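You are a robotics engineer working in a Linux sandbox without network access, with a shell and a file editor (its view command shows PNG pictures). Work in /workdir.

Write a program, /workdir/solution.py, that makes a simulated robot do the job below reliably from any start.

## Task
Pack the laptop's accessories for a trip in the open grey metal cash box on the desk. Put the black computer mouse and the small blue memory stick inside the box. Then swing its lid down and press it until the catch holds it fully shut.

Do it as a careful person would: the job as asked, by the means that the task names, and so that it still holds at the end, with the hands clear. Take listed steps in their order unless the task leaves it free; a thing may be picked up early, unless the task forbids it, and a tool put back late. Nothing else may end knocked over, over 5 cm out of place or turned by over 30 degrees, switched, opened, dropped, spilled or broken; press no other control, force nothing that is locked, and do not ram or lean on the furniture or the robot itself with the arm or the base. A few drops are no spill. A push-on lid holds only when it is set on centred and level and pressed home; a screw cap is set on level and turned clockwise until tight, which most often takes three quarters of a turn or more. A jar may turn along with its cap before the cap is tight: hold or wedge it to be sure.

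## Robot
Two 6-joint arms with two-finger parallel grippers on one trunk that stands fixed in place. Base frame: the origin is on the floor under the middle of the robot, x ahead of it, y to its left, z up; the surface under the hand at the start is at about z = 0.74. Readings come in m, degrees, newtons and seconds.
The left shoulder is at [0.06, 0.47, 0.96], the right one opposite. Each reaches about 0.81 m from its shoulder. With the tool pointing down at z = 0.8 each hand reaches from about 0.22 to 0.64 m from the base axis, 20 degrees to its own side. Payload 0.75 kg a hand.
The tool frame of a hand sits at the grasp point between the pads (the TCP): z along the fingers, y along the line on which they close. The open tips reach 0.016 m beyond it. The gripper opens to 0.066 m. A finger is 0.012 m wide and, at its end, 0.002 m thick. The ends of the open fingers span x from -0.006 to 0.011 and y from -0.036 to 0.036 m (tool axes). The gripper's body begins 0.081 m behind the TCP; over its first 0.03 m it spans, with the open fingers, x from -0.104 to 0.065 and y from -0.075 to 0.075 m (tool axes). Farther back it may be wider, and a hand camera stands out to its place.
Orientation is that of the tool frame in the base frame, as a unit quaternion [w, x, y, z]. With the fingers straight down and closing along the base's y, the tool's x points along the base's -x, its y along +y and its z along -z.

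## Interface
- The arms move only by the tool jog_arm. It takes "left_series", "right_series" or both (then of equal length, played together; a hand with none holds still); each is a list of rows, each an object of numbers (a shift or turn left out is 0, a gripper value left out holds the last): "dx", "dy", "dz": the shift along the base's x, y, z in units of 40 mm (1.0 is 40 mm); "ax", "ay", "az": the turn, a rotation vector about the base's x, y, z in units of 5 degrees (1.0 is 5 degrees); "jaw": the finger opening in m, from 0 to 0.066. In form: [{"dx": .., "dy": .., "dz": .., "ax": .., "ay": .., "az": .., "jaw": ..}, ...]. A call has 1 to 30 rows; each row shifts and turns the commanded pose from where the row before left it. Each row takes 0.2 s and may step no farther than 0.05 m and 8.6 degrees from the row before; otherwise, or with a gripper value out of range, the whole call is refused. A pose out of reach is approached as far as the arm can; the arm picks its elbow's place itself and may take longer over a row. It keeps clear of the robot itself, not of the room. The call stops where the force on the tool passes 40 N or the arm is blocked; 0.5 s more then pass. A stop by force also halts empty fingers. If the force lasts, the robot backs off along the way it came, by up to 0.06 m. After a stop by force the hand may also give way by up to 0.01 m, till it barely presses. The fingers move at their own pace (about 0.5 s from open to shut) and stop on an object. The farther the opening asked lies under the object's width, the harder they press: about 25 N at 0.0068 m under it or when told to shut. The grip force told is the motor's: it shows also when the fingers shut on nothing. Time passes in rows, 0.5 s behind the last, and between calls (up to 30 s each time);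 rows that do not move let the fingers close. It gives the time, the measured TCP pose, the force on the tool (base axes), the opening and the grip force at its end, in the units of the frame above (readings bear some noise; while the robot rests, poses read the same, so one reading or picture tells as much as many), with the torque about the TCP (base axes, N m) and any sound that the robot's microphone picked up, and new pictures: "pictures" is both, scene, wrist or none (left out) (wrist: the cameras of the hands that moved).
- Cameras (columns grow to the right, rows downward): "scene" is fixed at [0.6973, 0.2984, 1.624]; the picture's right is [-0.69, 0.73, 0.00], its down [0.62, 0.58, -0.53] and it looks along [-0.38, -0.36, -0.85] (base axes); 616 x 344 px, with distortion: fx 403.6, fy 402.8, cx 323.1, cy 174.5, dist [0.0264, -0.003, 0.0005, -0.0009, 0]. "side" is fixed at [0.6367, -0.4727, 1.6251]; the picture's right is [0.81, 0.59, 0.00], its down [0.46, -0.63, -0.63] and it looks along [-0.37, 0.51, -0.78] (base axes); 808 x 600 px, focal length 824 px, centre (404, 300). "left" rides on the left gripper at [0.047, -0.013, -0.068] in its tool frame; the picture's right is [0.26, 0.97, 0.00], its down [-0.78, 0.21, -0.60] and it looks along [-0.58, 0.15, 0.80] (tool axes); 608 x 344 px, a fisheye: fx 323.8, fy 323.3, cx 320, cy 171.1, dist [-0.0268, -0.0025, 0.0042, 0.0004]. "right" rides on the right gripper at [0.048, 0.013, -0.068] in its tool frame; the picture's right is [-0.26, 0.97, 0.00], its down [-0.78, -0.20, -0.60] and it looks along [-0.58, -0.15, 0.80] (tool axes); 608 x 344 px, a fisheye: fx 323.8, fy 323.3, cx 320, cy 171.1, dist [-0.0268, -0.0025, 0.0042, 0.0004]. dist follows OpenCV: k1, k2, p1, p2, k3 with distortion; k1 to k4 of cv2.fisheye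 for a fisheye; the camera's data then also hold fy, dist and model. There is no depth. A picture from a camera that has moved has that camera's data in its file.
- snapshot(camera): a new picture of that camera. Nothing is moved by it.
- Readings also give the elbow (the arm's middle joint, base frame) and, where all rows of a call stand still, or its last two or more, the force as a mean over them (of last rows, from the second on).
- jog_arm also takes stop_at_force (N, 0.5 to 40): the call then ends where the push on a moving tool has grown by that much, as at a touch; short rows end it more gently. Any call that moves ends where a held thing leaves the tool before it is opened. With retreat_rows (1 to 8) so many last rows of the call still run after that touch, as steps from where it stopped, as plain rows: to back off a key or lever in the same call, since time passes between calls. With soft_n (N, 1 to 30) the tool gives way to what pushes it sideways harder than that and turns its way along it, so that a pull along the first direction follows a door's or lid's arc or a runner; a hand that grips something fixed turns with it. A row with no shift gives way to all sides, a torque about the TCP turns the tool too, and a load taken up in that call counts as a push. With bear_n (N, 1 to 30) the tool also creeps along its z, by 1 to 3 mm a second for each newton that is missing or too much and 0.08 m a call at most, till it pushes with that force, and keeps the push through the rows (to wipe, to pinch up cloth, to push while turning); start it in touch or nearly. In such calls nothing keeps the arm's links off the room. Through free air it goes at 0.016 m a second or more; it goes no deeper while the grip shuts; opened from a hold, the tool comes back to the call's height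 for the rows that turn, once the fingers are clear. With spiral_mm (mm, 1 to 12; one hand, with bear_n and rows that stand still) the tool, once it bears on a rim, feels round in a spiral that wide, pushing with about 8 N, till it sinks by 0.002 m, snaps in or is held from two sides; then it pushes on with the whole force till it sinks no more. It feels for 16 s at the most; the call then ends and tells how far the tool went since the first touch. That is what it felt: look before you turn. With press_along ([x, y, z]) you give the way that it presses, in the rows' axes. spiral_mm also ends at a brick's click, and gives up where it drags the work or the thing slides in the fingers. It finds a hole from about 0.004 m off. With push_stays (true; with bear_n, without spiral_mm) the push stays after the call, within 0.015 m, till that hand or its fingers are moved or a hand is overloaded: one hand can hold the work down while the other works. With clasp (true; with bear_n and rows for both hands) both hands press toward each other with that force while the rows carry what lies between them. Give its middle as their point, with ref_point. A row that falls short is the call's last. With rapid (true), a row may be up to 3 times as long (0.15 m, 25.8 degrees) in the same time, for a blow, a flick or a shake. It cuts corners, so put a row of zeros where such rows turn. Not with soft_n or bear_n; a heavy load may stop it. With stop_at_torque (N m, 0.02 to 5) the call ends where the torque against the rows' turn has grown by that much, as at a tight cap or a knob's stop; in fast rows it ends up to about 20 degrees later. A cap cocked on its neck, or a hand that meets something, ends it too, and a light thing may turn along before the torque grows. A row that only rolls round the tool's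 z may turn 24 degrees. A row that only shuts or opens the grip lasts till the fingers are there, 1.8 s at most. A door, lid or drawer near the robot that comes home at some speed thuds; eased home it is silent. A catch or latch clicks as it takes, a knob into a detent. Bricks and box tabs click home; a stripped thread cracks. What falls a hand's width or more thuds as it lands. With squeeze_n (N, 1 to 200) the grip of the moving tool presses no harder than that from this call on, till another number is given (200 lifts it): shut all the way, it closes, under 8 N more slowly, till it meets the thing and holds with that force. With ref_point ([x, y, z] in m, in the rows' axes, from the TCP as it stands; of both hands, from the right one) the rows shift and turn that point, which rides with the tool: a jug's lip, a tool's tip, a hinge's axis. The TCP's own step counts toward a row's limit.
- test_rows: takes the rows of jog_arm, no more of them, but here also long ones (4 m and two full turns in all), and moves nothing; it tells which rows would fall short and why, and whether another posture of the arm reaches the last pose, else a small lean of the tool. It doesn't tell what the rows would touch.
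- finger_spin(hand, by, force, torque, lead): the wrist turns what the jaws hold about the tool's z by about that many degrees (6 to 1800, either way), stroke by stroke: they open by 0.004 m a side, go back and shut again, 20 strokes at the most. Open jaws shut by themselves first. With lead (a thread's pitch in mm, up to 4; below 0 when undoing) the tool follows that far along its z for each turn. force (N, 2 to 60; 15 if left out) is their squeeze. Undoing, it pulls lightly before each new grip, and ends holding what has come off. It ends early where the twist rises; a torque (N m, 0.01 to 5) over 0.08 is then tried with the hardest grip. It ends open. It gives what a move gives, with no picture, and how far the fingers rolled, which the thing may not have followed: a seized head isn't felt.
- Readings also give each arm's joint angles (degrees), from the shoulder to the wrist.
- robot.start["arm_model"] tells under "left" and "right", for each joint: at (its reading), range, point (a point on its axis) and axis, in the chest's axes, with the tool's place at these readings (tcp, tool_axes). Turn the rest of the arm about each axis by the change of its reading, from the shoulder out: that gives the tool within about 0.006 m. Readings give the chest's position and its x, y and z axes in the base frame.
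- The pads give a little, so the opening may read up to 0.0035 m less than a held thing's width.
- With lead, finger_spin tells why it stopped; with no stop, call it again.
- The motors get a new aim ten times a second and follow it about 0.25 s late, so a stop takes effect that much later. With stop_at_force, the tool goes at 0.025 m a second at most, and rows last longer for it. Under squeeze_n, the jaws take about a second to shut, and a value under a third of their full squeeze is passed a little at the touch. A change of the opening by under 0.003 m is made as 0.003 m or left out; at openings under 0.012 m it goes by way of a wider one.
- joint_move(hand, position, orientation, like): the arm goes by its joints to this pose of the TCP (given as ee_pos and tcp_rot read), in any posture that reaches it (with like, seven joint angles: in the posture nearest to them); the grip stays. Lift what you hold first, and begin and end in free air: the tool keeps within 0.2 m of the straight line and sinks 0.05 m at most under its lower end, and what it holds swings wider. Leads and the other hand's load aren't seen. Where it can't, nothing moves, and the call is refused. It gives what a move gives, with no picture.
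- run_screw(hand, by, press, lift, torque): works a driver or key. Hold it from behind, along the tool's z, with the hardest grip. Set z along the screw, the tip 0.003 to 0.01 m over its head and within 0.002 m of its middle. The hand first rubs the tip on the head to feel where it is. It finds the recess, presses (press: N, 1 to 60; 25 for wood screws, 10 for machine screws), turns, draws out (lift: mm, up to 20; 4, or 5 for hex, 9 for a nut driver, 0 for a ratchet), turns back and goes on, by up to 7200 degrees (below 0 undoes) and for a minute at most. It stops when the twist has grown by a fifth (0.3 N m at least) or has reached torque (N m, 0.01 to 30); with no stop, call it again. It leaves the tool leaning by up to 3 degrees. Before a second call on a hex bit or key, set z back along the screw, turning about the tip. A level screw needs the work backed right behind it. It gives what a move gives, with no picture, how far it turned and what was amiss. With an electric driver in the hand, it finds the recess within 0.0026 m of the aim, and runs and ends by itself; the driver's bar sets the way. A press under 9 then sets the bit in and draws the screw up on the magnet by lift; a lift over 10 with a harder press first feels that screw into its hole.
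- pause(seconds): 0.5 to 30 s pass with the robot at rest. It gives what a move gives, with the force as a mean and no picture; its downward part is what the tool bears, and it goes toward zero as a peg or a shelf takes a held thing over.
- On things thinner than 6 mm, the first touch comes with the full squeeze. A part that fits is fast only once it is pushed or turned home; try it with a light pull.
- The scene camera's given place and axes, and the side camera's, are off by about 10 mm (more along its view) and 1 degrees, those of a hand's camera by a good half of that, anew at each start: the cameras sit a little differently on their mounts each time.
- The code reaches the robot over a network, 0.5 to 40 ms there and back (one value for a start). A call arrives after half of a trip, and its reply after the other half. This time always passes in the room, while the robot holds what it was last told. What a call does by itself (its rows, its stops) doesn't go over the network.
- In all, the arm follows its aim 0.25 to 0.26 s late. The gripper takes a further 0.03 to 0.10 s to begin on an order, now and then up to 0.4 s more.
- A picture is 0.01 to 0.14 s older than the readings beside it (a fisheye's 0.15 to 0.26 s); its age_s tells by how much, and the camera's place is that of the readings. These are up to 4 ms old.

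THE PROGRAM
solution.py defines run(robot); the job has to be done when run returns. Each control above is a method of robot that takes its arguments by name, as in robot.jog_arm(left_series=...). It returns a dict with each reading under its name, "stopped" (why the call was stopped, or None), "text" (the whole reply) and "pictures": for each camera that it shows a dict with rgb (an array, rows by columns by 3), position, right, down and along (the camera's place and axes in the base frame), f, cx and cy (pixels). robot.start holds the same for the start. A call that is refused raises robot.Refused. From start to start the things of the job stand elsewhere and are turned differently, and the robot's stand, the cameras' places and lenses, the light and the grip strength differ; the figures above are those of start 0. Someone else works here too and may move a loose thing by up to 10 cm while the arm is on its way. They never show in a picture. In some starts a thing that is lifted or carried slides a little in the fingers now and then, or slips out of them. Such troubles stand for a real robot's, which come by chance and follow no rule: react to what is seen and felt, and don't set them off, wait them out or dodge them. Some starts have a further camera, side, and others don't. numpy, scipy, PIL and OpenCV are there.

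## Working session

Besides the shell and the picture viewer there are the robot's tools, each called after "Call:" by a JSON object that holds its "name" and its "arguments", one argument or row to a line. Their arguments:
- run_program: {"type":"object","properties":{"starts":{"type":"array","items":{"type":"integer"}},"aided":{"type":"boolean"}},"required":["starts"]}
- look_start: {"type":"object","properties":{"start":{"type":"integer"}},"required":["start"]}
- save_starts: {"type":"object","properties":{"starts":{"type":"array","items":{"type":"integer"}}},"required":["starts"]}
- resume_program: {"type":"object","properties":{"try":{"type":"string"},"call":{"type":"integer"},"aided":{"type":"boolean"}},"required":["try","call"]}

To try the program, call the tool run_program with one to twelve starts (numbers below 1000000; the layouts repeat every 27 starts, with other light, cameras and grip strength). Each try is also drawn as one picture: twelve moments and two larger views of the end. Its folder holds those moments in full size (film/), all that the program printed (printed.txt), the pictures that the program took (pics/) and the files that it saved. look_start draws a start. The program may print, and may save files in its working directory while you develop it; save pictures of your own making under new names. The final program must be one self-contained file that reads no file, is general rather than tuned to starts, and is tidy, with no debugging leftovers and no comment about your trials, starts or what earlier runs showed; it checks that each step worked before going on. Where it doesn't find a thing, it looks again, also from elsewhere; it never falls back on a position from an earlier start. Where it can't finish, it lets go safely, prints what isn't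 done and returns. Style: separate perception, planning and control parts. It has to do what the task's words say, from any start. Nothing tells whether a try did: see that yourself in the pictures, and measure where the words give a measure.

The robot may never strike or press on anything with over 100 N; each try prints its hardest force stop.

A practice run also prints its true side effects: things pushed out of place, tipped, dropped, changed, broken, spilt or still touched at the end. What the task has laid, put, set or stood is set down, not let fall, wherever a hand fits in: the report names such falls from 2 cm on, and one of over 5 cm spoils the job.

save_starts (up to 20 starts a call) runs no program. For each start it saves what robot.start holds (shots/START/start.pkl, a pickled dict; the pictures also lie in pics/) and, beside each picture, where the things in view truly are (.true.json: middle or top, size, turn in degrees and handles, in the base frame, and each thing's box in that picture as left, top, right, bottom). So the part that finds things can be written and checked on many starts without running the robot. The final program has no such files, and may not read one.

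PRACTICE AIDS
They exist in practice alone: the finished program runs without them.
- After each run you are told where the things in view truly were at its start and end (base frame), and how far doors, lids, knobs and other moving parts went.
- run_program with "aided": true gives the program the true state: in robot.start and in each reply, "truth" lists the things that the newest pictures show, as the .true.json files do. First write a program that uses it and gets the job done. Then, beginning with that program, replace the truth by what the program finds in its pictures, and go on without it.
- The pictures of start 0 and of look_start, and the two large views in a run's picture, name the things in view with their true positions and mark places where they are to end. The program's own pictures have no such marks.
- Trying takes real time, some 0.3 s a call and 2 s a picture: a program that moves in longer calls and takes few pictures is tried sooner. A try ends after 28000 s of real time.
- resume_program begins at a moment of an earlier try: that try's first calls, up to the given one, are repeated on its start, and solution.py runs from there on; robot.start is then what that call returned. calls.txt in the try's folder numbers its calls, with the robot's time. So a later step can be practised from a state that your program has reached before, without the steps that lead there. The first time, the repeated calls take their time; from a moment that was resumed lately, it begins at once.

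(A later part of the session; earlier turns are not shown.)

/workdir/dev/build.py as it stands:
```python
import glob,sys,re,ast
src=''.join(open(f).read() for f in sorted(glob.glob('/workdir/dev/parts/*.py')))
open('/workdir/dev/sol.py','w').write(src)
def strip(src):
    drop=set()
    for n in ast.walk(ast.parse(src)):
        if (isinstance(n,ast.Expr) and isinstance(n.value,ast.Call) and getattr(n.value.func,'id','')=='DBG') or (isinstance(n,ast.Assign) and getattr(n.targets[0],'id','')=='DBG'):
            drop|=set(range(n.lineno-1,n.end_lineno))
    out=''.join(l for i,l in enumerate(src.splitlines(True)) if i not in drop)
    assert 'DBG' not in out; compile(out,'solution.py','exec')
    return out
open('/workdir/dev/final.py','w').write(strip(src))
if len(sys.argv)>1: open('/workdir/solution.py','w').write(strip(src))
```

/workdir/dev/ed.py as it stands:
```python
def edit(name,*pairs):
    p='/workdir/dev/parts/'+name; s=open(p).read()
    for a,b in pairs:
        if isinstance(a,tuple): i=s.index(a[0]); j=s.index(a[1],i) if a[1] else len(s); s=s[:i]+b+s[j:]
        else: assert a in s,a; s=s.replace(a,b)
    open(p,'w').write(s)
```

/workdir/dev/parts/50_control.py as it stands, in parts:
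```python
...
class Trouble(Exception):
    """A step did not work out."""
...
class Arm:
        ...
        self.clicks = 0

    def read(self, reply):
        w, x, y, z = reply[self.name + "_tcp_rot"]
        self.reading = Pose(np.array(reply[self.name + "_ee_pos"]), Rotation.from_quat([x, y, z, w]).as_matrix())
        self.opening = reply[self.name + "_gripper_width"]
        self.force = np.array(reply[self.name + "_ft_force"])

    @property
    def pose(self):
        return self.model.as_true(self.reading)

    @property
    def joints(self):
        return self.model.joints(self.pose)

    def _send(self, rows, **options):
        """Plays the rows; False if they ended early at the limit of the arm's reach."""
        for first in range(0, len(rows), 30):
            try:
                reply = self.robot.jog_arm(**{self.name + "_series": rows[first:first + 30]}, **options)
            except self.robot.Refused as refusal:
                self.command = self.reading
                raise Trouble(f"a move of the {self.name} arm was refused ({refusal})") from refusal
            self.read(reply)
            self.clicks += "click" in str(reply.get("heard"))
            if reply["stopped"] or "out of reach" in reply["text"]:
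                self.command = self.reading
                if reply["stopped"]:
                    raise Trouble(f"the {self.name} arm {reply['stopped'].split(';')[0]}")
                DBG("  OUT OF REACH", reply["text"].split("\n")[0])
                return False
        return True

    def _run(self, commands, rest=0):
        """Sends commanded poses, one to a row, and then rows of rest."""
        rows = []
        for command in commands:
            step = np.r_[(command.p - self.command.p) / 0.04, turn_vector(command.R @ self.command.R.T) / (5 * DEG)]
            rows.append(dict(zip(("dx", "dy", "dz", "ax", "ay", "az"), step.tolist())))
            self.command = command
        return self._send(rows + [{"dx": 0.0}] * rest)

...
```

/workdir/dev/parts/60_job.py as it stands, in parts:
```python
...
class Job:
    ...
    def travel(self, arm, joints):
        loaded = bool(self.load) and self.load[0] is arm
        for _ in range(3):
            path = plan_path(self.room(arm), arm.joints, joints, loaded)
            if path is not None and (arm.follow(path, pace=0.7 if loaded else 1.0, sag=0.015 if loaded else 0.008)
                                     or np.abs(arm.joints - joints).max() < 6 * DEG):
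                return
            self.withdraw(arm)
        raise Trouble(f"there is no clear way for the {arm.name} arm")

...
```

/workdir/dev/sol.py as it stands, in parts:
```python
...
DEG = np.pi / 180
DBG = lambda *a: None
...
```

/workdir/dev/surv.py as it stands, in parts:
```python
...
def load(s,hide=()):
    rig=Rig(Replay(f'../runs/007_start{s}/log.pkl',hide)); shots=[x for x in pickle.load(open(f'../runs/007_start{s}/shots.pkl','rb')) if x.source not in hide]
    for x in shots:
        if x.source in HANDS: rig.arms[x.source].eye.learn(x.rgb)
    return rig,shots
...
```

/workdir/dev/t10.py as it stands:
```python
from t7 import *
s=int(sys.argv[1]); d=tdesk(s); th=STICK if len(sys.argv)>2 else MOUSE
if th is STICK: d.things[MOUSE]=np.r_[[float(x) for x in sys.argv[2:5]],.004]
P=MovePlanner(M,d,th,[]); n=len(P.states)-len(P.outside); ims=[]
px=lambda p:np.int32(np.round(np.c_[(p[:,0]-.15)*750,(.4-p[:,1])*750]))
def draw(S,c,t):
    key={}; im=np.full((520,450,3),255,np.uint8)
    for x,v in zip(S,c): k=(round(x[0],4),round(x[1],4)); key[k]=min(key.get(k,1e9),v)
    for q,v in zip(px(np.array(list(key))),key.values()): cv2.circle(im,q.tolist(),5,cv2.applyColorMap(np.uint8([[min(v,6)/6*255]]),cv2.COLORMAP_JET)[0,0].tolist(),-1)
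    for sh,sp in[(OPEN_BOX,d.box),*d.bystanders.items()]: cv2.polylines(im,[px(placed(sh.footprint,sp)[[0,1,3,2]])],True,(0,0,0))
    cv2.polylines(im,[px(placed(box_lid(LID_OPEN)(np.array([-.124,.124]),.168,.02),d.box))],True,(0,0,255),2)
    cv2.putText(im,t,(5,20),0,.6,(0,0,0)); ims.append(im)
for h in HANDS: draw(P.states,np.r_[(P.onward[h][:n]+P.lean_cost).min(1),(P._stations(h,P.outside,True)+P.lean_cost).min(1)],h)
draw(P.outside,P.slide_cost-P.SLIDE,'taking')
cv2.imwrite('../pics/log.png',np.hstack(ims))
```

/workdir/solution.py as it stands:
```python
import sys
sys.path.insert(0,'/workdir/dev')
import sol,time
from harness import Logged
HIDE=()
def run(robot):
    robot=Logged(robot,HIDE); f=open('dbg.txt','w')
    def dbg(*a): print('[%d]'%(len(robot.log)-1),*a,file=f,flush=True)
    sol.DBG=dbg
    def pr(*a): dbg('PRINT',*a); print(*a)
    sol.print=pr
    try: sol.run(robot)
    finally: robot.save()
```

```bash
cd /workdir/dev; python t10.py 22; python - <<'E'
import pickle
log=pickle.load(open('/workdir/runs/019_start157/log.pkl','rb'))
for i in (88,134,137): print(log[i][2]['stopped']); print(log[i][2]['text'][:400]); print()
E
```

```text
stopped in row 1 (left hand): the force on the tool passed its limit at 40 N (the readings are from after the stop); the commanded pose is now the measured one
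clock: 123.7
left_ee_pos: [0.5473, 0.0912, 0.842]
left_tcp_rot: [0.058, 0.286, 0.956, -0.039]
left_ft_force: [-26.6, 19.8, -1.8]
left_ft_torque: [-0.17, -0.39, 0.0]
left_gripper_width: 0.0589
left_grasp_force: 32.3
left_joint angles: [37.3, 60.5, 0.0, 32.7, 1.8, 79.1, 3.7]
left_elbow: [0.2909, 0.294, 1.056]
right_ee_pos: [0.1999, -0.641, 1.1029]
right_tcp_rot: [0.003, 0.422, 0.907, 0.008]
right_ft

stopped in row 5 (left hand): the held thing left the tool; the commanded pose is now the measured one
clock: 166.3
left_ee_pos: [0.5481, 0.0964, 0.8238]
left_tcp_rot: [0.047, 0.289, 0.956, -0.031]
left_ft_force: [-23.1, 16.5, -2.1]
left_ft_torque: [-0.13, -0.38, 0.02]
left_gripper_width: 0.0
left_grasp_force: 25.9
left_joint angles: [36.9, 62.6, 0.0, 31.8, 1.6, 79.4, 3.1]
left_elbow: [0.295, 0.293, 1.0448]
right_ee_pos: [0.1998, -0.641, 1.103]
right_tcp_rot: [0.003, 0.422, 0.907, 0.007]
right_ft_f

stopped in row 3 (left hand): the force on the tool passed its limit at 40 N (the readings are from after the stop); the commanded pose is now the measured one
clock: 169.8
left_ee_pos: [0.5516, 0.0945, 0.842]
left_tcp_rot: [0.062, 0.266, 0.961, -0.04]
left_ft_force: [-27.4, 22.2, -1.0]
left_ft_torque: [-0.32, -0.17, 0.0]
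left_gripper_width: 0.0659
left_grasp_force: 0.0
left_joint angles: [36.8, 60.5, 0.0, 32.7, 1.6, 78.6, 5.7]
left_elbow: [0.2919, 0.2959, 1.056]
right_ee_pos: [0.1998, -0.641, 1.103]
right_tcp_rot: [0.003, 0.422, 0.907, 0.007]
right_ft_f
```

View /workdir/pics/log.png

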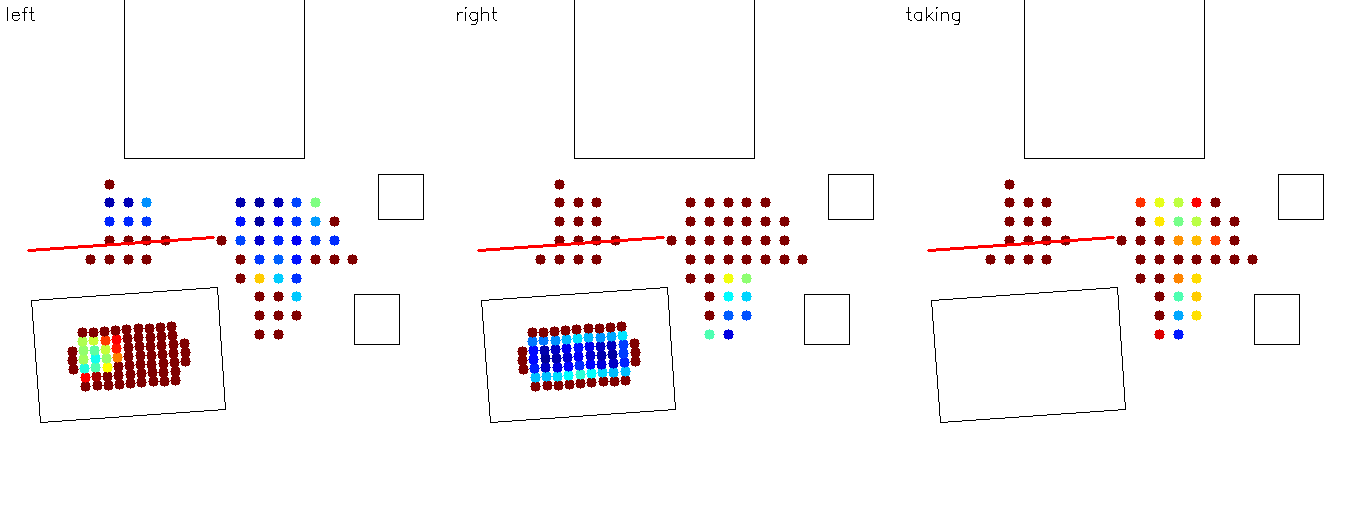

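```bash
cd /workdir/dev; python - <<'E'
from ed import edit
edit('50_control.py',
(('    def _send(self, rows, **options):','    def _run(self'),'''    @property
    def is_stretched(self):
        """Whether the elbow is so straight that the joints' friction alone may read as an overload."""
        return self.joints[1] - self.joints[2] < 38 * DEG

    def _send(self, rows, **options):
        """Plays the rows; False if they ended early near the limit of the arm's reach."""
        for first in range(0, len(rows), 30):
            try:
                reply = self.robot.jog_arm(**{self.name + "_series": rows[first:first + 30]}, **options)
            except self.robot.Refused as refusal:
                self.command = self.reading
                raise Trouble(f"a move of the {self.name} arm was refused ({refusal})") from refusal
            self.read(reply)
            self.clicks += "click" in str(reply.get("heard"))
            stop = reply["stopped"]
            if stop or "out of reach" in reply["text"]:
                self.command = self.reading
                if stop and not ("passed its limit" in stop and self.is_stretched):
                    raise Trouble(f"the {self.name} arm {stop.split(';')[0]}")
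                DBG("  ENDED EARLY", reply["text"].split("\\n")[0])
                return False
        return True

'''))
edit('60_job.py',("""        loaded = bool(self.load) and self.load[0] is arm
        for _ in range(3):""","""        loaded = bool(self.load) and self.load[0] is arm
        for _ in range(4):"""))
E
python build.py; cd ..; sed -i "s/^HIDE=()/HIDE=('side',)/" solution.py; grep HIDE solution.py
```

```text
HIDE=('side',)
    robot=Logged(robot,HIDE); f=open('dbg.txt','w')
```

Call:
{"name": "run_program", "arguments": {
  "starts": [141,135,152,145,149,170,184,146,148,150]
}}

```text
start 141: the program ran to its end; ended at 306 s after 198 calls; force stops 0; side effects: none; picture: runs/020_start141/film.png
truly, at the start (base frame, m): computer mouse middle [0.528, 0.09, 0.757], turned 177.0 degrees; cash box top [0.375, -0.127, 0.744], turned 122.0 degrees; memory stick middle [0.283, 0.113, 0.744], turned -93.0 degrees; cash box lid middle [0.265, -0.196, 0.874], turned to 105.0 degrees (shut 0.0, open 105.0); cash box middle [0.375, -0.127, 0.766], turned 122.0 degrees; laptop enter key middle [0.507, 0.192, 0.757], slid to -0.0 (shut 0.0, open 0.001); laptop period key middle [0.484, 0.238, 0.757], slid to -0.0 (shut 0.0, open 0.001); laptop semicolon key middle [0.507, 0.227, 0.757], slid to -0.0 (shut 0.0, open 0.001); laptop comma key middle [0.484, 0.261, 0.757], slid to -0.0 (shut 0.0, open 0.001); laptop l key middle [0.507, 0.249, 0.757], slid to -0.0 (shut 0.0, open 0.001); laptop delete key middle [0.552, 0.188, 0.757], slid to -0.0 (shut 0.0, open 0.001); laptop p key middle [0.529, 0.227, 0.757], slid to -0.0 (shut 0.0, open 0.001); laptop m key middle [0.484, 0.283, 0.757], slid to -0.0 (shut 0.0, open 0.001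); laptop k key middle [0.507, 0.272, 0.757], slid to -0.0 (shut 0.0, open 0.001); laptop o key middle [0.529, 0.249, 0.757], slid to -0.0 (shut 0.0, open 0.001); laptop zero key middle [0.552, 0.227, 0.757], slid to -0.0 (shut 0.0, open 0.001)
truly, at the end (base frame, m): computer mouse middle [0.342, -0.096, 0.761], turned 101.0 degrees; cash box top [0.375, -0.127, 0.744], turned 122.0 degrees; memory stick middle [0.409, -0.182, 0.748], turned 106.0 degrees; cash box lid middle [0.377, -0.126, 0.816], turned to -0.0 degrees (shut 0.0, open 105.0); document envelope middle [0.594, 0.721, 0.962], turned -89.0 degrees; magazine middle [0.604, 0.722, 0.955], turned -89.0 degrees; agenda middle [0.602, 0.717, 0.947], turned -89.0 degrees; report middle [0.603, 0.723, 0.937], turned -88.0 degrees
truly, parts that move: cash box lid turns from 0 (shut) to 105 (open) degrees: 105 at the start, -0 to 105 on the way, -0 at the end; laptop enter key slides from 0 (shut) to 1 (open) mm: -0 at the start, -0 to -0 on the way, -0 at the end; laptop period key slides from 0 (shut) to 1 (open) mm: -0 at the start, -0 to -0 on the way, -0 at the end; laptop semicolon key slides from 0 (shut) to 1 (open) mm: -0 at the start, -0 to -0 on the way, -0 at the end; laptop comma key slides from 0 (shut) to 1 (open) mm: -0 at the start, -0 to -0 on the way, -0 at the end; laptop l key slides from 0 (shut) to 1 (open) mm: -0 at the start, -0 to -0 on the way, -0 at the end; laptop delete key slides from 0 (shut) to 1 (open) mm: -0 at the start, -0 to -0 on the way, -0 at the end; laptop p key slides from 0 (shut) to 1 (open) mm: -0 at the start, -0 to -0 on the way, -0 at the end
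Done: the mouse and the memory stick are in the box and its lid is shut.

start 135: the program ran to its end; ended at 302 s after 204 calls; force stops 0; side effects: none; picture: runs/020_start135/film.png
truly, at the start (base frame, m): computer mouse middle [0.542, 0.091, 0.757], turned 85.0 degrees; cash box top [0.389, -0.156, 0.744], turned -18.0 degrees; memory stick middle [0.235, 0.067, 0.744], turned 132.0 degrees; cash box lid middle [0.43, -0.032, 0.874], turned to 105.0 degrees (shut 0.0, open 105.0); cash box middle [0.389, -0.156, 0.766], turned -18.0 degrees; laptop enter key middle [0.457, 0.242, 0.757], slid to -0.0 (shut 0.0, open 0.001); laptop period key middle [0.434, 0.288, 0.757], slid to -0.0 (shut 0.0, open 0.001); laptop semicolon key middle [0.457, 0.277, 0.757], slid to -0.0 (shut 0.0, open 0.001); laptop delete key middle [0.502, 0.238, 0.757], slid to -0.0 (shut 0.0, open 0.001); laptop p key middle [0.479, 0.277, 0.757], slid to -0.0 (shut 0.0, open 0.001); laptop comma key middle [0.434, 0.311, 0.757], slid to -0.0 (shut 0.0, open 0.001); laptop power button middle [0.532, 0.22, 0.757], slid to -0.0 (shut 0.0, open 0.001); laptop l key middle [0.457, 0.299, 0.757], slid to -0.0 (shut 0.0, open 0.001); laptop zero key middle [0.502, 0.277, 0.757], slid to -0.0 (shut 0.0, open 0.001); laptop o key middle [0.479, 0.299, 0.757], slid to -0.0 (shut 0.0, open 0.001); laptop m key middle [0.434, 0.333, 0.757], slid to -0.0 (shut 0.0, open 0.001)
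truly, at the end (base frame, m): computer mouse middle [0.342, -0.128, 0.761], turned 135.0 degrees; cash box top [0.389, -0.156, 0.744], turned -18.0 degrees; memory stick middle [0.436, -0.166, 0.748], turned 15.0 degrees; cash box lid middle [0.388, -0.158, 0.816], turned to -0.0 degrees (shut 0.0, open 105.0); document envelope middle [0.544, 0.771, 0.962], turned -89.0 degrees; stuffed envelope middle [0.555, 0.776, 0.967], turned -93.0 degrees; agenda middle [0.552, 0.767, 0.947], turned -89.0 degrees; magazine middle [0.554, 0.772, 0.955], turned -89.0 degrees; report middle [0.553, 0.773, 0.937], turned -88.0 degrees; document envelope middle [0.541, 0.774, 0.895], turned -91.0 degrees; stuffed envelope middle [0.544, 0.785, 0.901], turned -87.0 degrees; report middle [0.554, 0.784, 0.885], turned -88.0 degrees; time book middle [0.553, 0.773, 0.875], turned -88.0 degrees; laptop shift key middle [0.434, 0.495, 0.757], slid to -0.0 (shut 0.0, open 0.001); tied cable hank middle [0.486, -0.726, 0.778], turned -29.0 degrees; stuffed envelope middle [0.546, 0.778, 0.843], turned -91.0 degrees
truly, parts that move: cash box lid turns from 0 (shut) to 105 (open) degrees: 105 at the start, -0 to 105 on the way, -0 at the end; laptop enter key slides from 0 (shut) to 1 (open) mm: -0 at the start, -0 to -0 on the way, -0 at the end; laptop period key slides from 0 (shut) to 1 (open) mm: -0 at the start, -0 to -0 on the way, -0 at the end; laptop semicolon key slides from 0 (shut) to 1 (open) mm: -0 at the start, -0 to -0 on the way, -0 at the end; laptop delete key slides from 0 (shut) to 1 (open) mm: -0 at the start, -0 to -0 on the way, -0 at the end; laptop p key slides from 0 (shut) to 1 (open) mm: -0 at the start, -0 to -0 on the way, -0 at the end; laptop comma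 key slides from 0 (shut) to 1 (open) mm: -0 at the start, -0 to -0 on the way, -0 at the end; laptop power button slides from 0 (shut) to 1 (open) mm: -0 at the start, -0 to -0 on the way, -0 at the end
Done: the mouse and the memory stick are in the box and its lid is shut.

start 152: the program ran to its end; ended at 218 s after 149 calls; force stops 0; side effects: none; picture: runs/020_start152/film.png
truly, at the start (base frame, m): computer mouse middle [0.385, 0.111, 0.757], turned -73.0 degrees; cash box top [0.445, -0.112, 0.744], turned 124.0 degrees; memory stick middle [0.236, -0.004, 0.744], turned -49.0 degrees; cash box lid middle [0.337, -0.185, 0.874], turned to 105.0 degrees (shut 0.0, open 105.0); cash box middle [0.445, -0.112, 0.766], turned 124.0 degrees; laptop enter key middle [0.457, 0.242, 0.757], slid to -0.0 (shut 0.0, open 0.001); laptop period key middle [0.434, 0.288, 0.757], slid to -0.0 (shut 0.0, open 0.001); laptop semicolon key middle [0.457, 0.277, 0.757], slid to -0.0 (shut 0.0, open 0.001); laptop delete key middle [0.502, 0.238, 0.757], slid to -0.0 (shut 0.0, open 0.001); laptop power button middle [0.532, 0.22, 0.757], slid to -0.0 (shut 0.0, open 0.001); laptop p key middle [0.479, 0.277, 0.757], slid to -0.0 (shut 0.0, open 0.001); laptop comma key middle [0.434, 0.311, 0.757], slid to -0.0 (shut 0.0, open 0.001); laptop l key middle [0.457, 0.299, 0.757], slid to -0.0 (shut 0.0, open 0.001); laptop zero key middle [0.502, 0.277, 0.757], slid to -0.0 (shut 0.0, open 0.001); laptop o key middle [0.479, 0.299, 0.757], slid to -0.0 (shut 0.0, open 0.001)
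truly, at the end (base frame, m): computer mouse middle [0.41, -0.079, 0.761], turned -71.0 degrees; cash box top [0.445, -0.112, 0.744], turned 124.0 degrees; memory stick middle [0.468, -0.164, 0.748], turned -26.0 degrees; cash box lid middle [0.447, -0.111, 0.816], turned to -0.0 degrees (shut 0.0, open 105.0); tied cable hank middle [0.486, -0.726, 0.778], turned -29.0 degrees; laptop shift key middle [0.434, 0.495, 0.757], slid to -0.0 (shut 0.0, open 0.001); tied cable hank middle [0.42, -0.835, 0.763], turned -30.0 degrees
truly, parts that move: cash box lid turns from 0 (shut) to 105 (open) degrees: 105 at the start, -0 to 105 on the way, -0 at the end; laptop enter key slides from 0 (shut) to 1 (open) mm: -0 at the start, -0 to -0 on the way, -0 at the end; laptop period key slides from 0 (shut) to 1 (open) mm: -0 at the start, -0 to -0 on the way, -0 at the end; laptop semicolon key slides from 0 (shut) to 1 (open) mm: -0 at the start, -0 to -0 on the way, -0 at the end; laptop delete key slides from 0 (shut) to 1 (open) mm: -0 at the start, -0 to -0 on the way, -0 at the end; laptop power button slides from 0 (shut) to 1 (open) mm: -0 at the start, -0 to -0 on the way, -0 at the end; laptop p key slides from 0 (shut) to 1 (open) mm: -0 at the start, -0 to -0 on the way, -0 at the end; laptop comma key slides from 0 (shut) to 1 (open) mm: -0 at the start, -0 to -0 on the way, -0 at the end
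Done: the mouse and the memory stick are in the box and its lid is shut.

start 145: the program ran to its end; ended at 363 s after 265 calls; force stops 0; side effects: none; picture: runs/020_start145/film.png
truly, at the start (base frame, m): computer mouse middle [0.426, 0.046, 0.757], turned 153.0 degrees; cash box top [0.371, -0.166, 0.744], turned -40.0 degrees; memory stick middle [0.321, 0.054, 0.744], turned -39.0 degrees; cash box lid middle [0.455, -0.066, 0.874], turned to 105.0 degrees (shut 0.0, open 105.0); cash box middle [0.371, -0.166, 0.766], turned -40.0 degrees; laptop enter key middle [0.407, 0.192, 0.757], slid to -0.0 (shut 0.0, open 0.001); laptop delete key middle [0.452, 0.188, 0.757], slid to -0.0 (shut 0.0, open 0.001); laptop period key middle [0.384, 0.238, 0.757], slid to -0.0 (shut 0.0, open 0.001); laptop semicolon key middle [0.407, 0.227, 0.757], slid to -0.0 (shut 0.0, open 0.001); laptop power button middle [0.482, 0.17, 0.757], slid to -0.0 (shut 0.0, open 0.001); laptop p key middle [0.429, 0.227, 0.757], slid to -0.0 (shut 0.0, open 0.001); laptop l key middle [0.407, 0.249, 0.757], slid to -0.0 (shut 0.0, open 0.001); laptop comma key middle [0.384, 0.261, 0.757], slid to -0.0 (shut 0.0, open 0.001); laptop zero key middle [0.452, 0.227, 0.757], slid to -0.0 (shut 0.0, open 0.001); laptop o key middle [0.429, 0.249, 0.757], slid to -0.0 (shut 0.0, open 0.001); ballpoint pen middle [0.611, 0.079, 0.818], turned 15.0 degrees
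truly, at the end (base frame, m): computer mouse middle [0.336, -0.136, 0.761], turned 144.0 degrees; cash box top [0.371, -0.166, 0.744], turned -40.0 degrees; memory stick middle [0.407, -0.208, 0.748], turned -84.0 degrees; cash box lid middle [0.37, -0.168, 0.816], turned to -0.0 degrees (shut 0.0, open 105.0); document envelope middle [0.494, 0.721, 0.962], turned -89.0 degrees; stuffed envelope middle [0.505, 0.726, 0.967], turned -93.0 degrees; magazine middle [0.504, 0.722, 0.955], turned -89.0 degrees; agenda middle [0.502, 0.717, 0.947], turned -89.0 degrees; report middle [0.503, 0.723, 0.937], turned -88.0 degrees; document envelope middle [0.491, 0.724, 0.895], turned -91.0 degrees; stuffed envelope middle [0.494, 0.735, 0.901], turned -87.0 degrees; time book middle [0.503, 0.723, 0.875], turned -88.0 degrees; magazine middle [0.503, 0.715, 0.837], turned -88.0 degrees; diary middle [0.495, 0.725, 0.828], turned -90.0 degrees; tied cable hank middle [0.436, -0.776, 0.778], turned -29.0 degrees; report middle [0.507, 0.729, 0.817], turned -91.0 degrees
truly, parts that move: cash box lid turns from 0 (shut) to 105 (open) degrees: 105 at the start, -0 to 105 on the way, -0 at the end; laptop enter key slides from 0 (shut) to 1 (open) mm: -0 at the start, -0 to -0 on the way, -0 at the end; laptop delete key slides from 0 (shut) to 1 (open) mm: -0 at the start, -0 to -0 on the way, -0 at the end; laptop period key slides from 0 (shut) to 1 (open) mm: -0 at the start, -0 to -0 on the way, -0 at the end; laptop semicolon key slides from 0 (shut) to 1 (open) mm: -0 at the start, -0 to -0 on the way, -0 at the end; laptop power button slides from 0 (shut) to 1 (open) mm: -0 at the start, -0 to -0 on the way, -0 at the end; laptop p key slides from 0 (shut) to 1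 (open) mm: -0 at the start, -0 to -0 on the way, -0 at the end; laptop l key slides from 0 (shut) to 1 (open) mm: -0 at the start, -0 to -0 on the way, -0 at the end
Done: the mouse and the memory stick are in the box and its lid is shut.

start 149: the program ran to its end; ended at 1202 s after 571 calls; force stops 0; side effects: none; picture: runs/020_start149/film.png
truly, at the start (base frame, m): computer mouse middle [0.425, 0.086, 0.757], turned -164.0 degrees; cash box top [0.512, -0.134, 0.744], turned -104.0 degrees; memory stick middle [0.314, 0.103, 0.744], turned 155.0 degrees; cash box lid middle [0.638, -0.165, 0.874], turned to 105.0 degrees (shut 0.0, open 105.0); cash box middle [0.512, -0.134, 0.766], turned -104.0 degrees; laptop enter key middle [0.507, 0.242, 0.757], slid to -0.0 (shut 0.0, open 0.001); laptop period key middle [0.484, 0.288, 0.757], slid to -0.0 (shut 0.0, open 0.001); laptop semicolon key middle [0.507, 0.277, 0.757], slid to -0.0 (shut 0.0, open 0.001); laptop comma key middle [0.484, 0.311, 0.757], slid to -0.0 (shut 0.0, open 0.001); laptop delete key middle [0.552, 0.238, 0.757], slid to -0.0 (shut 0.0, open 0.001); laptop l key middle [0.507, 0.299, 0.757], slid to -0.0 (shut 0.0, open 0.001)
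truly, at the end (base frame, m): computer mouse middle [0.37, 0.1, 0.761], turned -95.0 degrees; cash box top [0.512, -0.134, 0.744], turned -104.0 degrees; memory stick middle [0.514, -0.187, 0.748], turned 108.0 degrees; cash box lid middle [0.639, -0.165, 0.874], turned to 105.0 degrees (shut 0.0, open 105.0); document envelope middle [0.594, 0.771, 0.962], turned -89.0 degrees; stuffed envelope middle [0.605, 0.776, 0.967], turned -93.0 degrees; agenda middle [0.602, 0.767, 0.947], turned -89.0 degrees; magazine middle [0.604, 0.772, 0.955], turned -89.0 degrees
truly, parts that move: cash box lid turns from 0 (shut) to 105 (open) degrees: 105 at the start, 105 to 105 on the way, 105 at the end; laptop enter key slides from 0 (shut) to 1 (open) mm: -0 at the start, -0 to -0 on the way, -0 at the end; laptop period key slides from 0 (shut) to 1 (open) mm: -0 at the start, -0 to -0 on the way, -0 at the end; laptop semicolon key slides from 0 (shut) to 1 (open) mm: -0 at the start, -0 to -0 on the way, -0 at the end; laptop comma key slides from 0 (shut) to 1 (open) mm: -0 at the start, -0 to -0 on the way, -0 at the end; laptop delete key slides from 0 (shut) to 1 (open) mm: -0 at the start, -0 to -0 on the way, -0 at the end; laptop l key slides from 0 (shut) to 1 (open) mm: -0 at the start, -0 to -0 on the way, -0 at the end; laptop p key slides from 0 (shut) to 1 (open) mm: -0 at the start, -0 to -0 on the way, -0 at the end
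Trying again: the right arm stopped in row 7 (right hand): the held thing left the tool.
Trying again: the computer mouse is not where it was expected.
Trying again: the computer mouse is not where it was expected.
Trying again: the computer mouse is not where it was expected.
Trying again: the computer mouse is not where it was expected.
Trying again: the computer mouse is not where it was expected.
Trying again: the computer mouse is not where it was expected.
Trying again: the computer mouse is not where it was expected.
Trying again: the computer mouse is not where it was expected.
Trying again: the computer mouse is not where it was expected.
Left for later: the computer mouse could not be put into the box.
Trying again: the computer mouse is not where it was expected.
Trying again: the computer mouse is not where it was expected.
Trying again: the computer mouse is not where it was expected.
Trying again: the computer mouse is not where it was expected.
Trying again: the computer mouse is not where it was expected.
Trying again: the computer mouse is not where it was expected.
Trying again: the computer mouse is not where it was expected.
Trying again: the computer mouse is not where it was expected.
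Trying again: the computer mouse is not where it was expected.
Left for later: the computer mouse could not be put into the box.
Trying again: the computer mouse is not where it was expected.
Trying again: the computer mouse is not where it was expected.
Trying again: the computer mouse is not where it was expected.
Trying again: the computer mouse is not where it was expected.
Trying again: the computer mouse is not where it was expected.
Trying again: the computer mouse is not where it was expected.
Trying again: the computer mouse is not where it was expected.
Trying again: the computer mouse is not where it was expected.
Trying again: the computer mouse is not where it was expected.
Left for later: the computer mouse could not be put into the box.
Not done, since packing failed again and again: the computer mouse is not in the box; the lid is not latched.

start 170: the program ran to its end; ended at 315 s after 231 calls; force stops 0; side effects: none; picture: runs/020_start170/film.png
truly, at the start (base frame, m): computer mouse middle [0.534, 0.136, 0.757], turned -5.0 degrees; cash box top [0.42, -0.107, 0.744], turned 77.0 degrees; memory stick middle [0.272, 0.21, 0.744], turned -130.0 degrees; cash box lid middle [0.293, -0.078, 0.874], turned to 105.0 degrees (shut 0.0, open 105.0); cash box middle [0.42, -0.107, 0.766], turned 77.0 degrees; laptop enter key middle [0.457, 0.242, 0.757], slid to -0.0 (shut 0.0, open 0.001); laptop period key middle [0.434, 0.288, 0.757], slid to -0.0 (shut 0.0, open 0.001); laptop semicolon key middle [0.457, 0.277, 0.757], slid to -0.0 (shut 0.0, open 0.001); laptop comma key middle [0.434, 0.311, 0.757], slid to -0.0 (shut 0.0, open 0.001); laptop l key middle [0.457, 0.299, 0.757], slid to -0.0 (shut 0.0, open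 0.001); laptop delete key middle [0.502, 0.238, 0.757], slid to -0.0 (shut 0.0, open 0.001); laptop p key middle [0.479, 0.277, 0.757], slid to -0.0 (shut 0.0, open 0.001); laptop m key middle [0.434, 0.333, 0.757], slid to -0.0 (shut 0.0, open 0.001); laptop o key middle [0.479, 0.299, 0.757], slid to -0.0 (shut 0.0, open 0.001); laptop k key middle [0.457, 0.322, 0.757], slid to -0.0 (shut 0.0, open 0.001); laptop zero key middle [0.502, 0.277, 0.757], slid to -0.0 (shut 0.0, open 0.001)
truly, at the end (base frame, m): computer mouse middle [0.427, -0.058, 0.761], turned -93.0 degrees; cash box top [0.42, -0.107, 0.744], turned 77.0 degrees; memory stick middle [0.429, -0.191, 0.748], turned 116.0 degrees; cash box lid middle [0.422, -0.107, 0.816], turned to -0.0 degrees (shut 0.0, open 105.0); document envelope middle [0.544, 0.771, 0.962], turned -89.0 degrees; stuffed envelope middle [0.555, 0.776, 0.967], turned -93.0 degrees; agenda middle [0.552, 0.767, 0.947], turned -89.0 degrees; magazine middle [0.554, 0.772, 0.955], turned -89.0 degrees; report middle [0.553, 0.773, 0.937], turned -88.0 degrees; document envelope middle [0.541, 0.774, 0.895], turned -91.0 degrees; stuffed envelope middle [0.544, 0.785, 0.901], turned -87.0 degrees; tied cable hank middle [0.486, -0.726, 0.778], turned -29.0 degrees; laptop shift key middle [0.434, 0.495, 0.757], slid to -0.0 (shut 0.0, open 0.001); report middle [0.554, 0.784, 0.885], turned -88.0 degrees; time book middle [0.553, 0.773, 0.875], turned -88.0 degrees; tied cable hank middle [0.42, -0.835, 0.763], turned -30.0 degrees
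truly, parts that move: cash box lid turns from 0 (shut) to 105 (open) degrees: 105 at the start, -0 to 105 on the way, -0 at the end; laptop enter key slides from 0 (shut) to 1 (open) mm: -0 at the start, -0 to -0 on the way, -0 at the end; laptop period key slides from 0 (shut) to 1 (open) mm: -0 at the start, -0 to -0 on the way, -0 at the end; laptop semicolon key slides from 0 (shut) to 1 (open) mm: -0 at the start, -0 to -0 on the way, -0 at the end; laptop comma key slides from 0 (shut) to 1 (open) mm: -0 at the start, -0 to -0 on the way, -0 at the end; laptop l key slides from 0 (shut) to 1 (open) mm: -0 at the start, -0 to -0 on the way, -0 at the end; laptop delete key slides from 0 (shut) to 1 (open) mm: -0 at the start, -0 to -0 on the way, -0 at the end; laptop p key slides from 0 (shut) to 1 (open) mm: -0 at the start, -0 to -0 on the way, -0 at the end
Done: the mouse and the memory stick are in the box and its lid is shut.

start 184: the program ran to its end; ended at 363 s after 266 calls; force stops 0; side effects: none; picture: runs/020_start184/film.png
truly, at the start (base frame, m): computer mouse middle [0.559, 0.126, 0.757], turned 158.0 degrees; cash box top [0.321, -0.072, 0.744], turned 4.0 degrees; memory stick middle [0.403, 0.128, 0.744], turned 113.0 degrees; cash box lid middle [0.312, 0.057, 0.874], turned to 105.0 degrees (shut 0.0, open 105.0); cash box middle [0.321, -0.072, 0.766], turned 4.0 degrees; laptop enter key middle [0.457, 0.242, 0.757], slid to -0.0 (shut 0.0, open 0.001); laptop period key middle [0.434, 0.288, 0.757], slid to -0.0 (shut 0.0, open 0.001); laptop semicolon key middle [0.457, 0.277, 0.757], slid to -0.0 (shut 0.0, open 0.001); laptop delete key middle [0.502, 0.238, 0.757], slid to -0.0 (shut 0.0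, open 0.001); laptop comma key middle [0.434, 0.311, 0.757], slid to -0.0 (shut 0.0, open 0.001); laptop p key middle [0.479, 0.277, 0.757], slid to -0.0 (shut 0.0, open 0.001); laptop l key middle [0.457, 0.299, 0.757], slid to -0.0 (shut 0.0, open 0.001); laptop power button middle [0.532, 0.22, 0.757], slid to -0.0 (shut 0.0, open 0.001); laptop m key middle [0.434, 0.333, 0.757], slid to -0.0 (shut 0.0, open 0.001); laptop o key middle [0.479, 0.299, 0.757], slid to -0.0 (shut 0.0, open 0.001); laptop zero key middle [0.502, 0.277, 0.757], slid to -0.0 (shut 0.0, open 0.001)
truly, at the end (base frame, m): computer mouse middle [0.27, -0.087, 0.761], turned 147.0 degrees; cash box top [0.32, -0.08, 0.744], turned 1.0 degrees; memory stick middle [0.364, -0.094, 0.748], turned 12.0 degrees; cash box lid middle [0.32, -0.082, 0.816], turned to -0.0 degrees (shut 0.0, open 105.0); document envelope middle [0.544, 0.771, 0.962], turned -89.0 degrees; report middle [0.553, 0.773, 0.937], turned -88.0 degrees; document envelope middle [0.541, 0.774, 0.895], turned -91.0 degrees; tied cable hank middle [0.486, -0.726, 0.778], turned -29.0 degrees; report middle [0.554, 0.784, 0.885], turned -88.0 degrees; time book middle [0.553, 0.773, 0.875], turned -88.0 degrees; laptop shift key middle [0.434, 0.495, 0.757], slid to -0.0 (shut 0.0, open 0.001); tied cable hank middle [0.42, -0.835, 0.763], turned -30.0 degrees
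truly, parts that move: cash box lid turns from 0 (shut) to 105 (open) degrees: 105 at the start, -0 to 105 on the way, -0 at the end; laptop enter key slides from 0 (shut) to 1 (open) mm: -0 at the start, -0 to -0 on the way, -0 at the end; laptop period key slides from 0 (shut) to 1 (open) mm: -0 at the start, -0 to -0 on the way, -0 at the end; laptop semicolon key slides from 0 (shut) to 1 (open) mm: -0 at the start, -0 to -0 on the way, -0 at the end; laptop delete key slides from 0 (shut) to 1 (open) mm: -0 at the start, -0 to -0 on the way, -0 at the end; laptop comma key slides from 0 (shut) to 1 (open) mm: -0 at the start, -0 to -0 on the way, -0 at the end; laptop p key slides from 0 (shut) to 1 (open) mm: -0 at the start, -0 to -0 on the way, -0 at the end; laptop l key slides from 0 (shut) to 1 (open) mm: -0 at the start, -0 to -0 on the way, -0 at the end
Trying again: the computer mouse is not where it was expected.
Done: the mouse and the memory stick are in the box and its lid is shut.

start 146: the program ran to its end; ended at 291 s after 198 calls; force stops 0; side effects: none; picture: runs/020_start146/film.png
truly, at the start (base frame, m): computer mouse middle [0.475, 0.077, 0.757], turned -172.0 degrees; cash box top [0.34, -0.124, 0.744], turned -118.0 degrees; memory stick middle [0.238, 0.19, 0.744], turned 77.0 degrees; cash box lid middle [0.455, -0.185, 0.874], turned to 105.0 degrees (shut 0.0, open 105.0); cash box middle [0.34, -0.124, 0.766], turned -118.0 degrees; laptop enter key middle [0.457, 0.242, 0.757], slid to -0.0 (shut 0.0, open 0.001); laptop period key middle [0.434, 0.288, 0.757], slid to -0.0 (shut 0.0, open 0.001); laptop semicolon key middle [0.457, 0.277, 0.757], slid to -0.0 (shut 0.0, open 0.001); laptop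 delete key middle [0.502, 0.238, 0.757], slid to -0.0 (shut 0.0, open 0.001); laptop comma key middle [0.434, 0.311, 0.757], slid to -0.0 (shut 0.0, open 0.001); laptop p key middle [0.479, 0.277, 0.757], slid to -0.0 (shut 0.0, open 0.001); laptop l key middle [0.457, 0.299, 0.757], slid to -0.0 (shut 0.0, open 0.001); laptop power button middle [0.532, 0.22, 0.757], slid to -0.0 (shut 0.0, open 0.001); laptop zero key middle [0.502, 0.277, 0.757], slid to -0.0 (shut 0.0, open 0.001); laptop o key middle [0.479, 0.299, 0.757], slid to -0.0 (shut 0.0, open 0.001); laptop m key middle [0.434, 0.333, 0.757], slid to -0.0 (shut 0.0, open 0.001)
truly, at the end (base frame, m): computer mouse middle [0.354, -0.09, 0.761], turned 152.0 degrees; cash box top [0.34, -0.124, 0.744], turned -118.0 degrees; memory stick middle [0.309, -0.164, 0.748], turned -48.0 degrees; cash box lid middle [0.338, -0.123, 0.816], turned to -0.0 degrees (shut 0.0, open 105.0); tied cable hank middle [0.486, -0.726, 0.778], turned -29.0 degrees; laptop shift key middle [0.434, 0.495, 0.757], slid to -0.0 (shut 0.0, open 0.001); tied cable hank middle [0.42, -0.835, 0.763], turned -30.0 degrees; laptop z key middle [0.434, 0.468, 0.757], slid to -0.0 (shut 0.0, open 0.001); tied cable hank middle [0.484, -0.722, 0.758], turned -34.0 degrees
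truly, parts that move: cash box lid turns from 0 (shut) to 105 (open) degrees: 105 at the start, -0 to 105 on the way, -0 at the end; laptop enter key slides from 0 (shut) to 1 (open) mm: -0 at the start, -0 to -0 on the way, -0 at the end; laptop period key slides from 0 (shut) to 1 (open) mm: -0 at the start, -0 to -0 on the way, -0 at the end; laptop semicolon key slides from 0 (shut) to 1 (open) mm: -0 at the start, -0 to -0 on the way, -0 at the end; laptop delete key slides from 0 (shut) to 1 (open) mm: -0 at the start, -0 to -0 on the way, -0 at the end; laptop comma key slides from 0 (shut) to 1 (open) mm: -0 at the start, -0 to -0 on the way, -0 at the end; laptop p key slides from 0 (shut) to 1 (open) mm: -0 at the start, -0 to -0 on the way, -0 at the end; laptop l key slides from 0 (shut) to 1 (open) mm: -0 at the start, -0 to -0 on the way, -0 at the end
Trying again: the left arm stopped in row 6 (left hand): the held thing left the tool.
Done: the mouse and the memory stick are in the box and its lid is shut.

start 148: the program ran to its end; ended at 309 s after 201 calls; force stops 0; side effects: none; picture: runs/020_start148/film.png
truly, at the start (base frame, m): computer mouse middle [0.438, 0.179, 0.757], turned -3.0 degrees; cash box top [0.417, -0.027, 0.744], turned -153.0 degrees; memory stick middle [0.323, 0.167, 0.744], turned 98.0 degrees; cash box lid middle [0.476, -0.143, 0.874], turned to 105.0 degrees (shut 0.0, open 105.0); cash box middle [0.417, -0.027, 0.766], turned -153.0 degrees; laptop enter key middle [0.507, 0.292, 0.757], slid to -0.0 (shut 0.0, open 0.001); laptop period key middle [0.484, 0.338, 0.757], slid to -0.0 (shut 0.0, open 0.001); laptop semicolon key middle [0.507, 0.327, 0.757], slid to -0.0 (shut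 0.0, open 0.001); laptop comma key middle [0.484, 0.361, 0.757], slid to -0.0 (shut 0.0, open 0.001); laptop l key middle [0.507, 0.349, 0.757], slid to -0.0 (shut 0.0, open 0.001); laptop p key middle [0.529, 0.327, 0.757], slid to -0.0 (shut 0.0, open 0.001); laptop m key middle [0.484, 0.383, 0.757], slid to -0.0 (shut 0.0, open 0.001); laptop delete key middle [0.552, 0.288, 0.757], slid to -0.0 (shut 0.0, open 0.001)
truly, at the end (base frame, m): computer mouse middle [0.382, -0.04, 0.761], turned -18.0 degrees; cash box top [0.417, -0.027, 0.744], turned -153.0 degrees; memory stick middle [0.453, 0.018, 0.748], turned -77.0 degrees; cash box lid middle [0.416, -0.025, 0.816], turned to -0.0 degrees (shut 0.0, open 105.0); laptop shift key middle [0.484, 0.545, 0.757], slid to -0.0 (shut 0.0, open 0.001)
truly, parts that move: cash box lid turns from 0 (shut) to 105 (open) degrees: 105 at the start, -0 to 105 on the way, -0 at the end; laptop enter key slides from 0 (shut) to 1 (open) mm: -0 at the start, -0 to -0 on the way, -0 at the end; laptop period key slides from 0 (shut) to 1 (open) mm: -0 at the start, -0 to -0 on the way, -0 at the end; laptop semicolon key slides from 0 (shut) to 1 (open) mm: -0 at the start, -0 to -0 on the way, -0 at the end; laptop comma key slides from 0 (shut) to 1 (open) mm: -0 at the start, -0 to -0 on the way, -0 at the end; laptop l key slides from 0 (shut) to 1 (open) mm: -0 at the start, -0 to -0 on the way, -0 at the end; laptop p key slides from 0 (shut) to 1 (open) mm: -0 at the start, -0 to -0 on the way, -0 at the end; laptop m key slides from 0 (shut) to 1 (open) mm: -0 at the start, -0 to -0 on the way, -0 at the end
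Done: the mouse and the memory stick are in the box and its lid is shut.

start 150: the program ran to its end; ended at 336 s after 244 calls; force stops 0; side effects: none; picture: runs/020_start150/film.png
truly, at the start (base frame, m): computer mouse middle [0.431, 0.063, 0.757], turned -1.0 degrees; cash box top [0.423, -0.173, 0.744], turned 117.0 degrees; memory stick middle [0.248, 0.105, 0.744], turned 179.0 degrees; cash box lid middle [0.307, -0.231, 0.874], turned to 105.0 degrees (shut 0.0, open 105.0); laptop enter key middle [0.457, 0.192, 0.757], slid to -0.0 (shut 0.0, open 0.001); laptop period key middle [0.434, 0.238, 0.757], slid to -0.0 (shut 0.0, open 0.001); laptop semicolon key middle [0.457, 0.227, 0.757], slid to -0.0 (shut 0.0, open 0.001); laptop comma key middle [0.434, 0.261, 0.757], slid to -0.0 (shut 0.0, open 0.001); laptop delete key middle [0.502, 0.188, 0.757], slid to -0.0 (shut 0.0, open 0.001); laptop p key middle [0.479, 0.227, 0.757], slid to -0.0 (shut 0.0, open 0.001); laptop l key middle [0.457, 0.249, 0.757], slid to -0.0 (shut 0.0, open 0.001); laptop m key middle [0.434, 0.283, 0.757], slid to -0.0 (shut 0.0, open 0.001); laptop power button middle [0.532, 0.17, 0.757], slid to -0.0 (shut 0.0, open 0.001); laptop o key middle [0.479, 0.249, 0.757], slid to -0.0 (shut 0.0, open 0.001); laptop zero key middle [0.502, 0.227, 0.757], slid to -0.0 (shut 0.0, open 0.001); laptop k key middle [0.457, 0.272, 0.757], slid to -0.0 (shut 0.0, open 0.001)
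truly, at the end (base frame, m): computer mouse middle [0.449, -0.205, 0.761], turned -128.0 degrees; cash box top [0.423, -0.173, 0.744], turned 117.0 degrees; memory stick middle [0.424, -0.123, 0.748], turned 177.0 degrees; cash box lid middle [0.425, -0.172, 0.816], turned to -0.0 degrees (shut 0.0, open 105.0); document envelope middle [0.544, 0.721, 0.962], turned -89.0 degrees; magazine middle [0.554, 0.722, 0.955], turned -89.0 degrees; agenda middle [0.552, 0.717, 0.947], turned -89.0 degrees; report middle [0.553, 0.723, 0.937], turned -88.0 degrees; document envelope middle [0.541, 0.724, 0.895], turned -91.0 degrees; report middle [0.554, 0.734, 0.885], turned -88.0 degrees; time book middle [0.553, 0.723, 0.875], turned -88.0 degrees; stuffed envelope middle [0.546, 0.728, 0.843], turned -91.0 degrees; tied cable hank middle [0.486, -0.776, 0.778], turned -29.0 degrees
truly, parts that move: cash box lid turns from 0 (shut) to 105 (open) degrees: 105 at the start, -0 to 105 on the way, -0 at the end; laptop enter key slides from 0 (shut) to 1 (open) mm: -0 at the start, -0 to -0 on the way, -0 at the end; laptop period key slides from 0 (shut) to 1 (open) mm: -0 at the start, -0 to -0 on the way, -0 at the end; laptop semicolon key slides from 0 (shut) to 1 (open) mm: -0 at the start, -0 to -0 on the way, -0 at the end; laptop comma key slides from 0 (shut) to 1 (open) mm: -0 at the start, -0 to -0 on the way, -0 at the end; laptop delete key slides from 0 (shut) to 1 (open) mm: -0 at the start, -0 to -0 on the way, -0 at the end; laptop p key slides from 0 (shut) to 1 (open) mm: -0 at the start, -0 to -0 on the way, -0 at the end; laptop l key slides from 0 (shut) to 1 (open) mm: -0 at the start, -0 to -0 on the way, -0 at the end
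Trying again: the computer mouse is not where it was expected.
Done: the mouse and the memory stick are in the box and its lid is shut.
```

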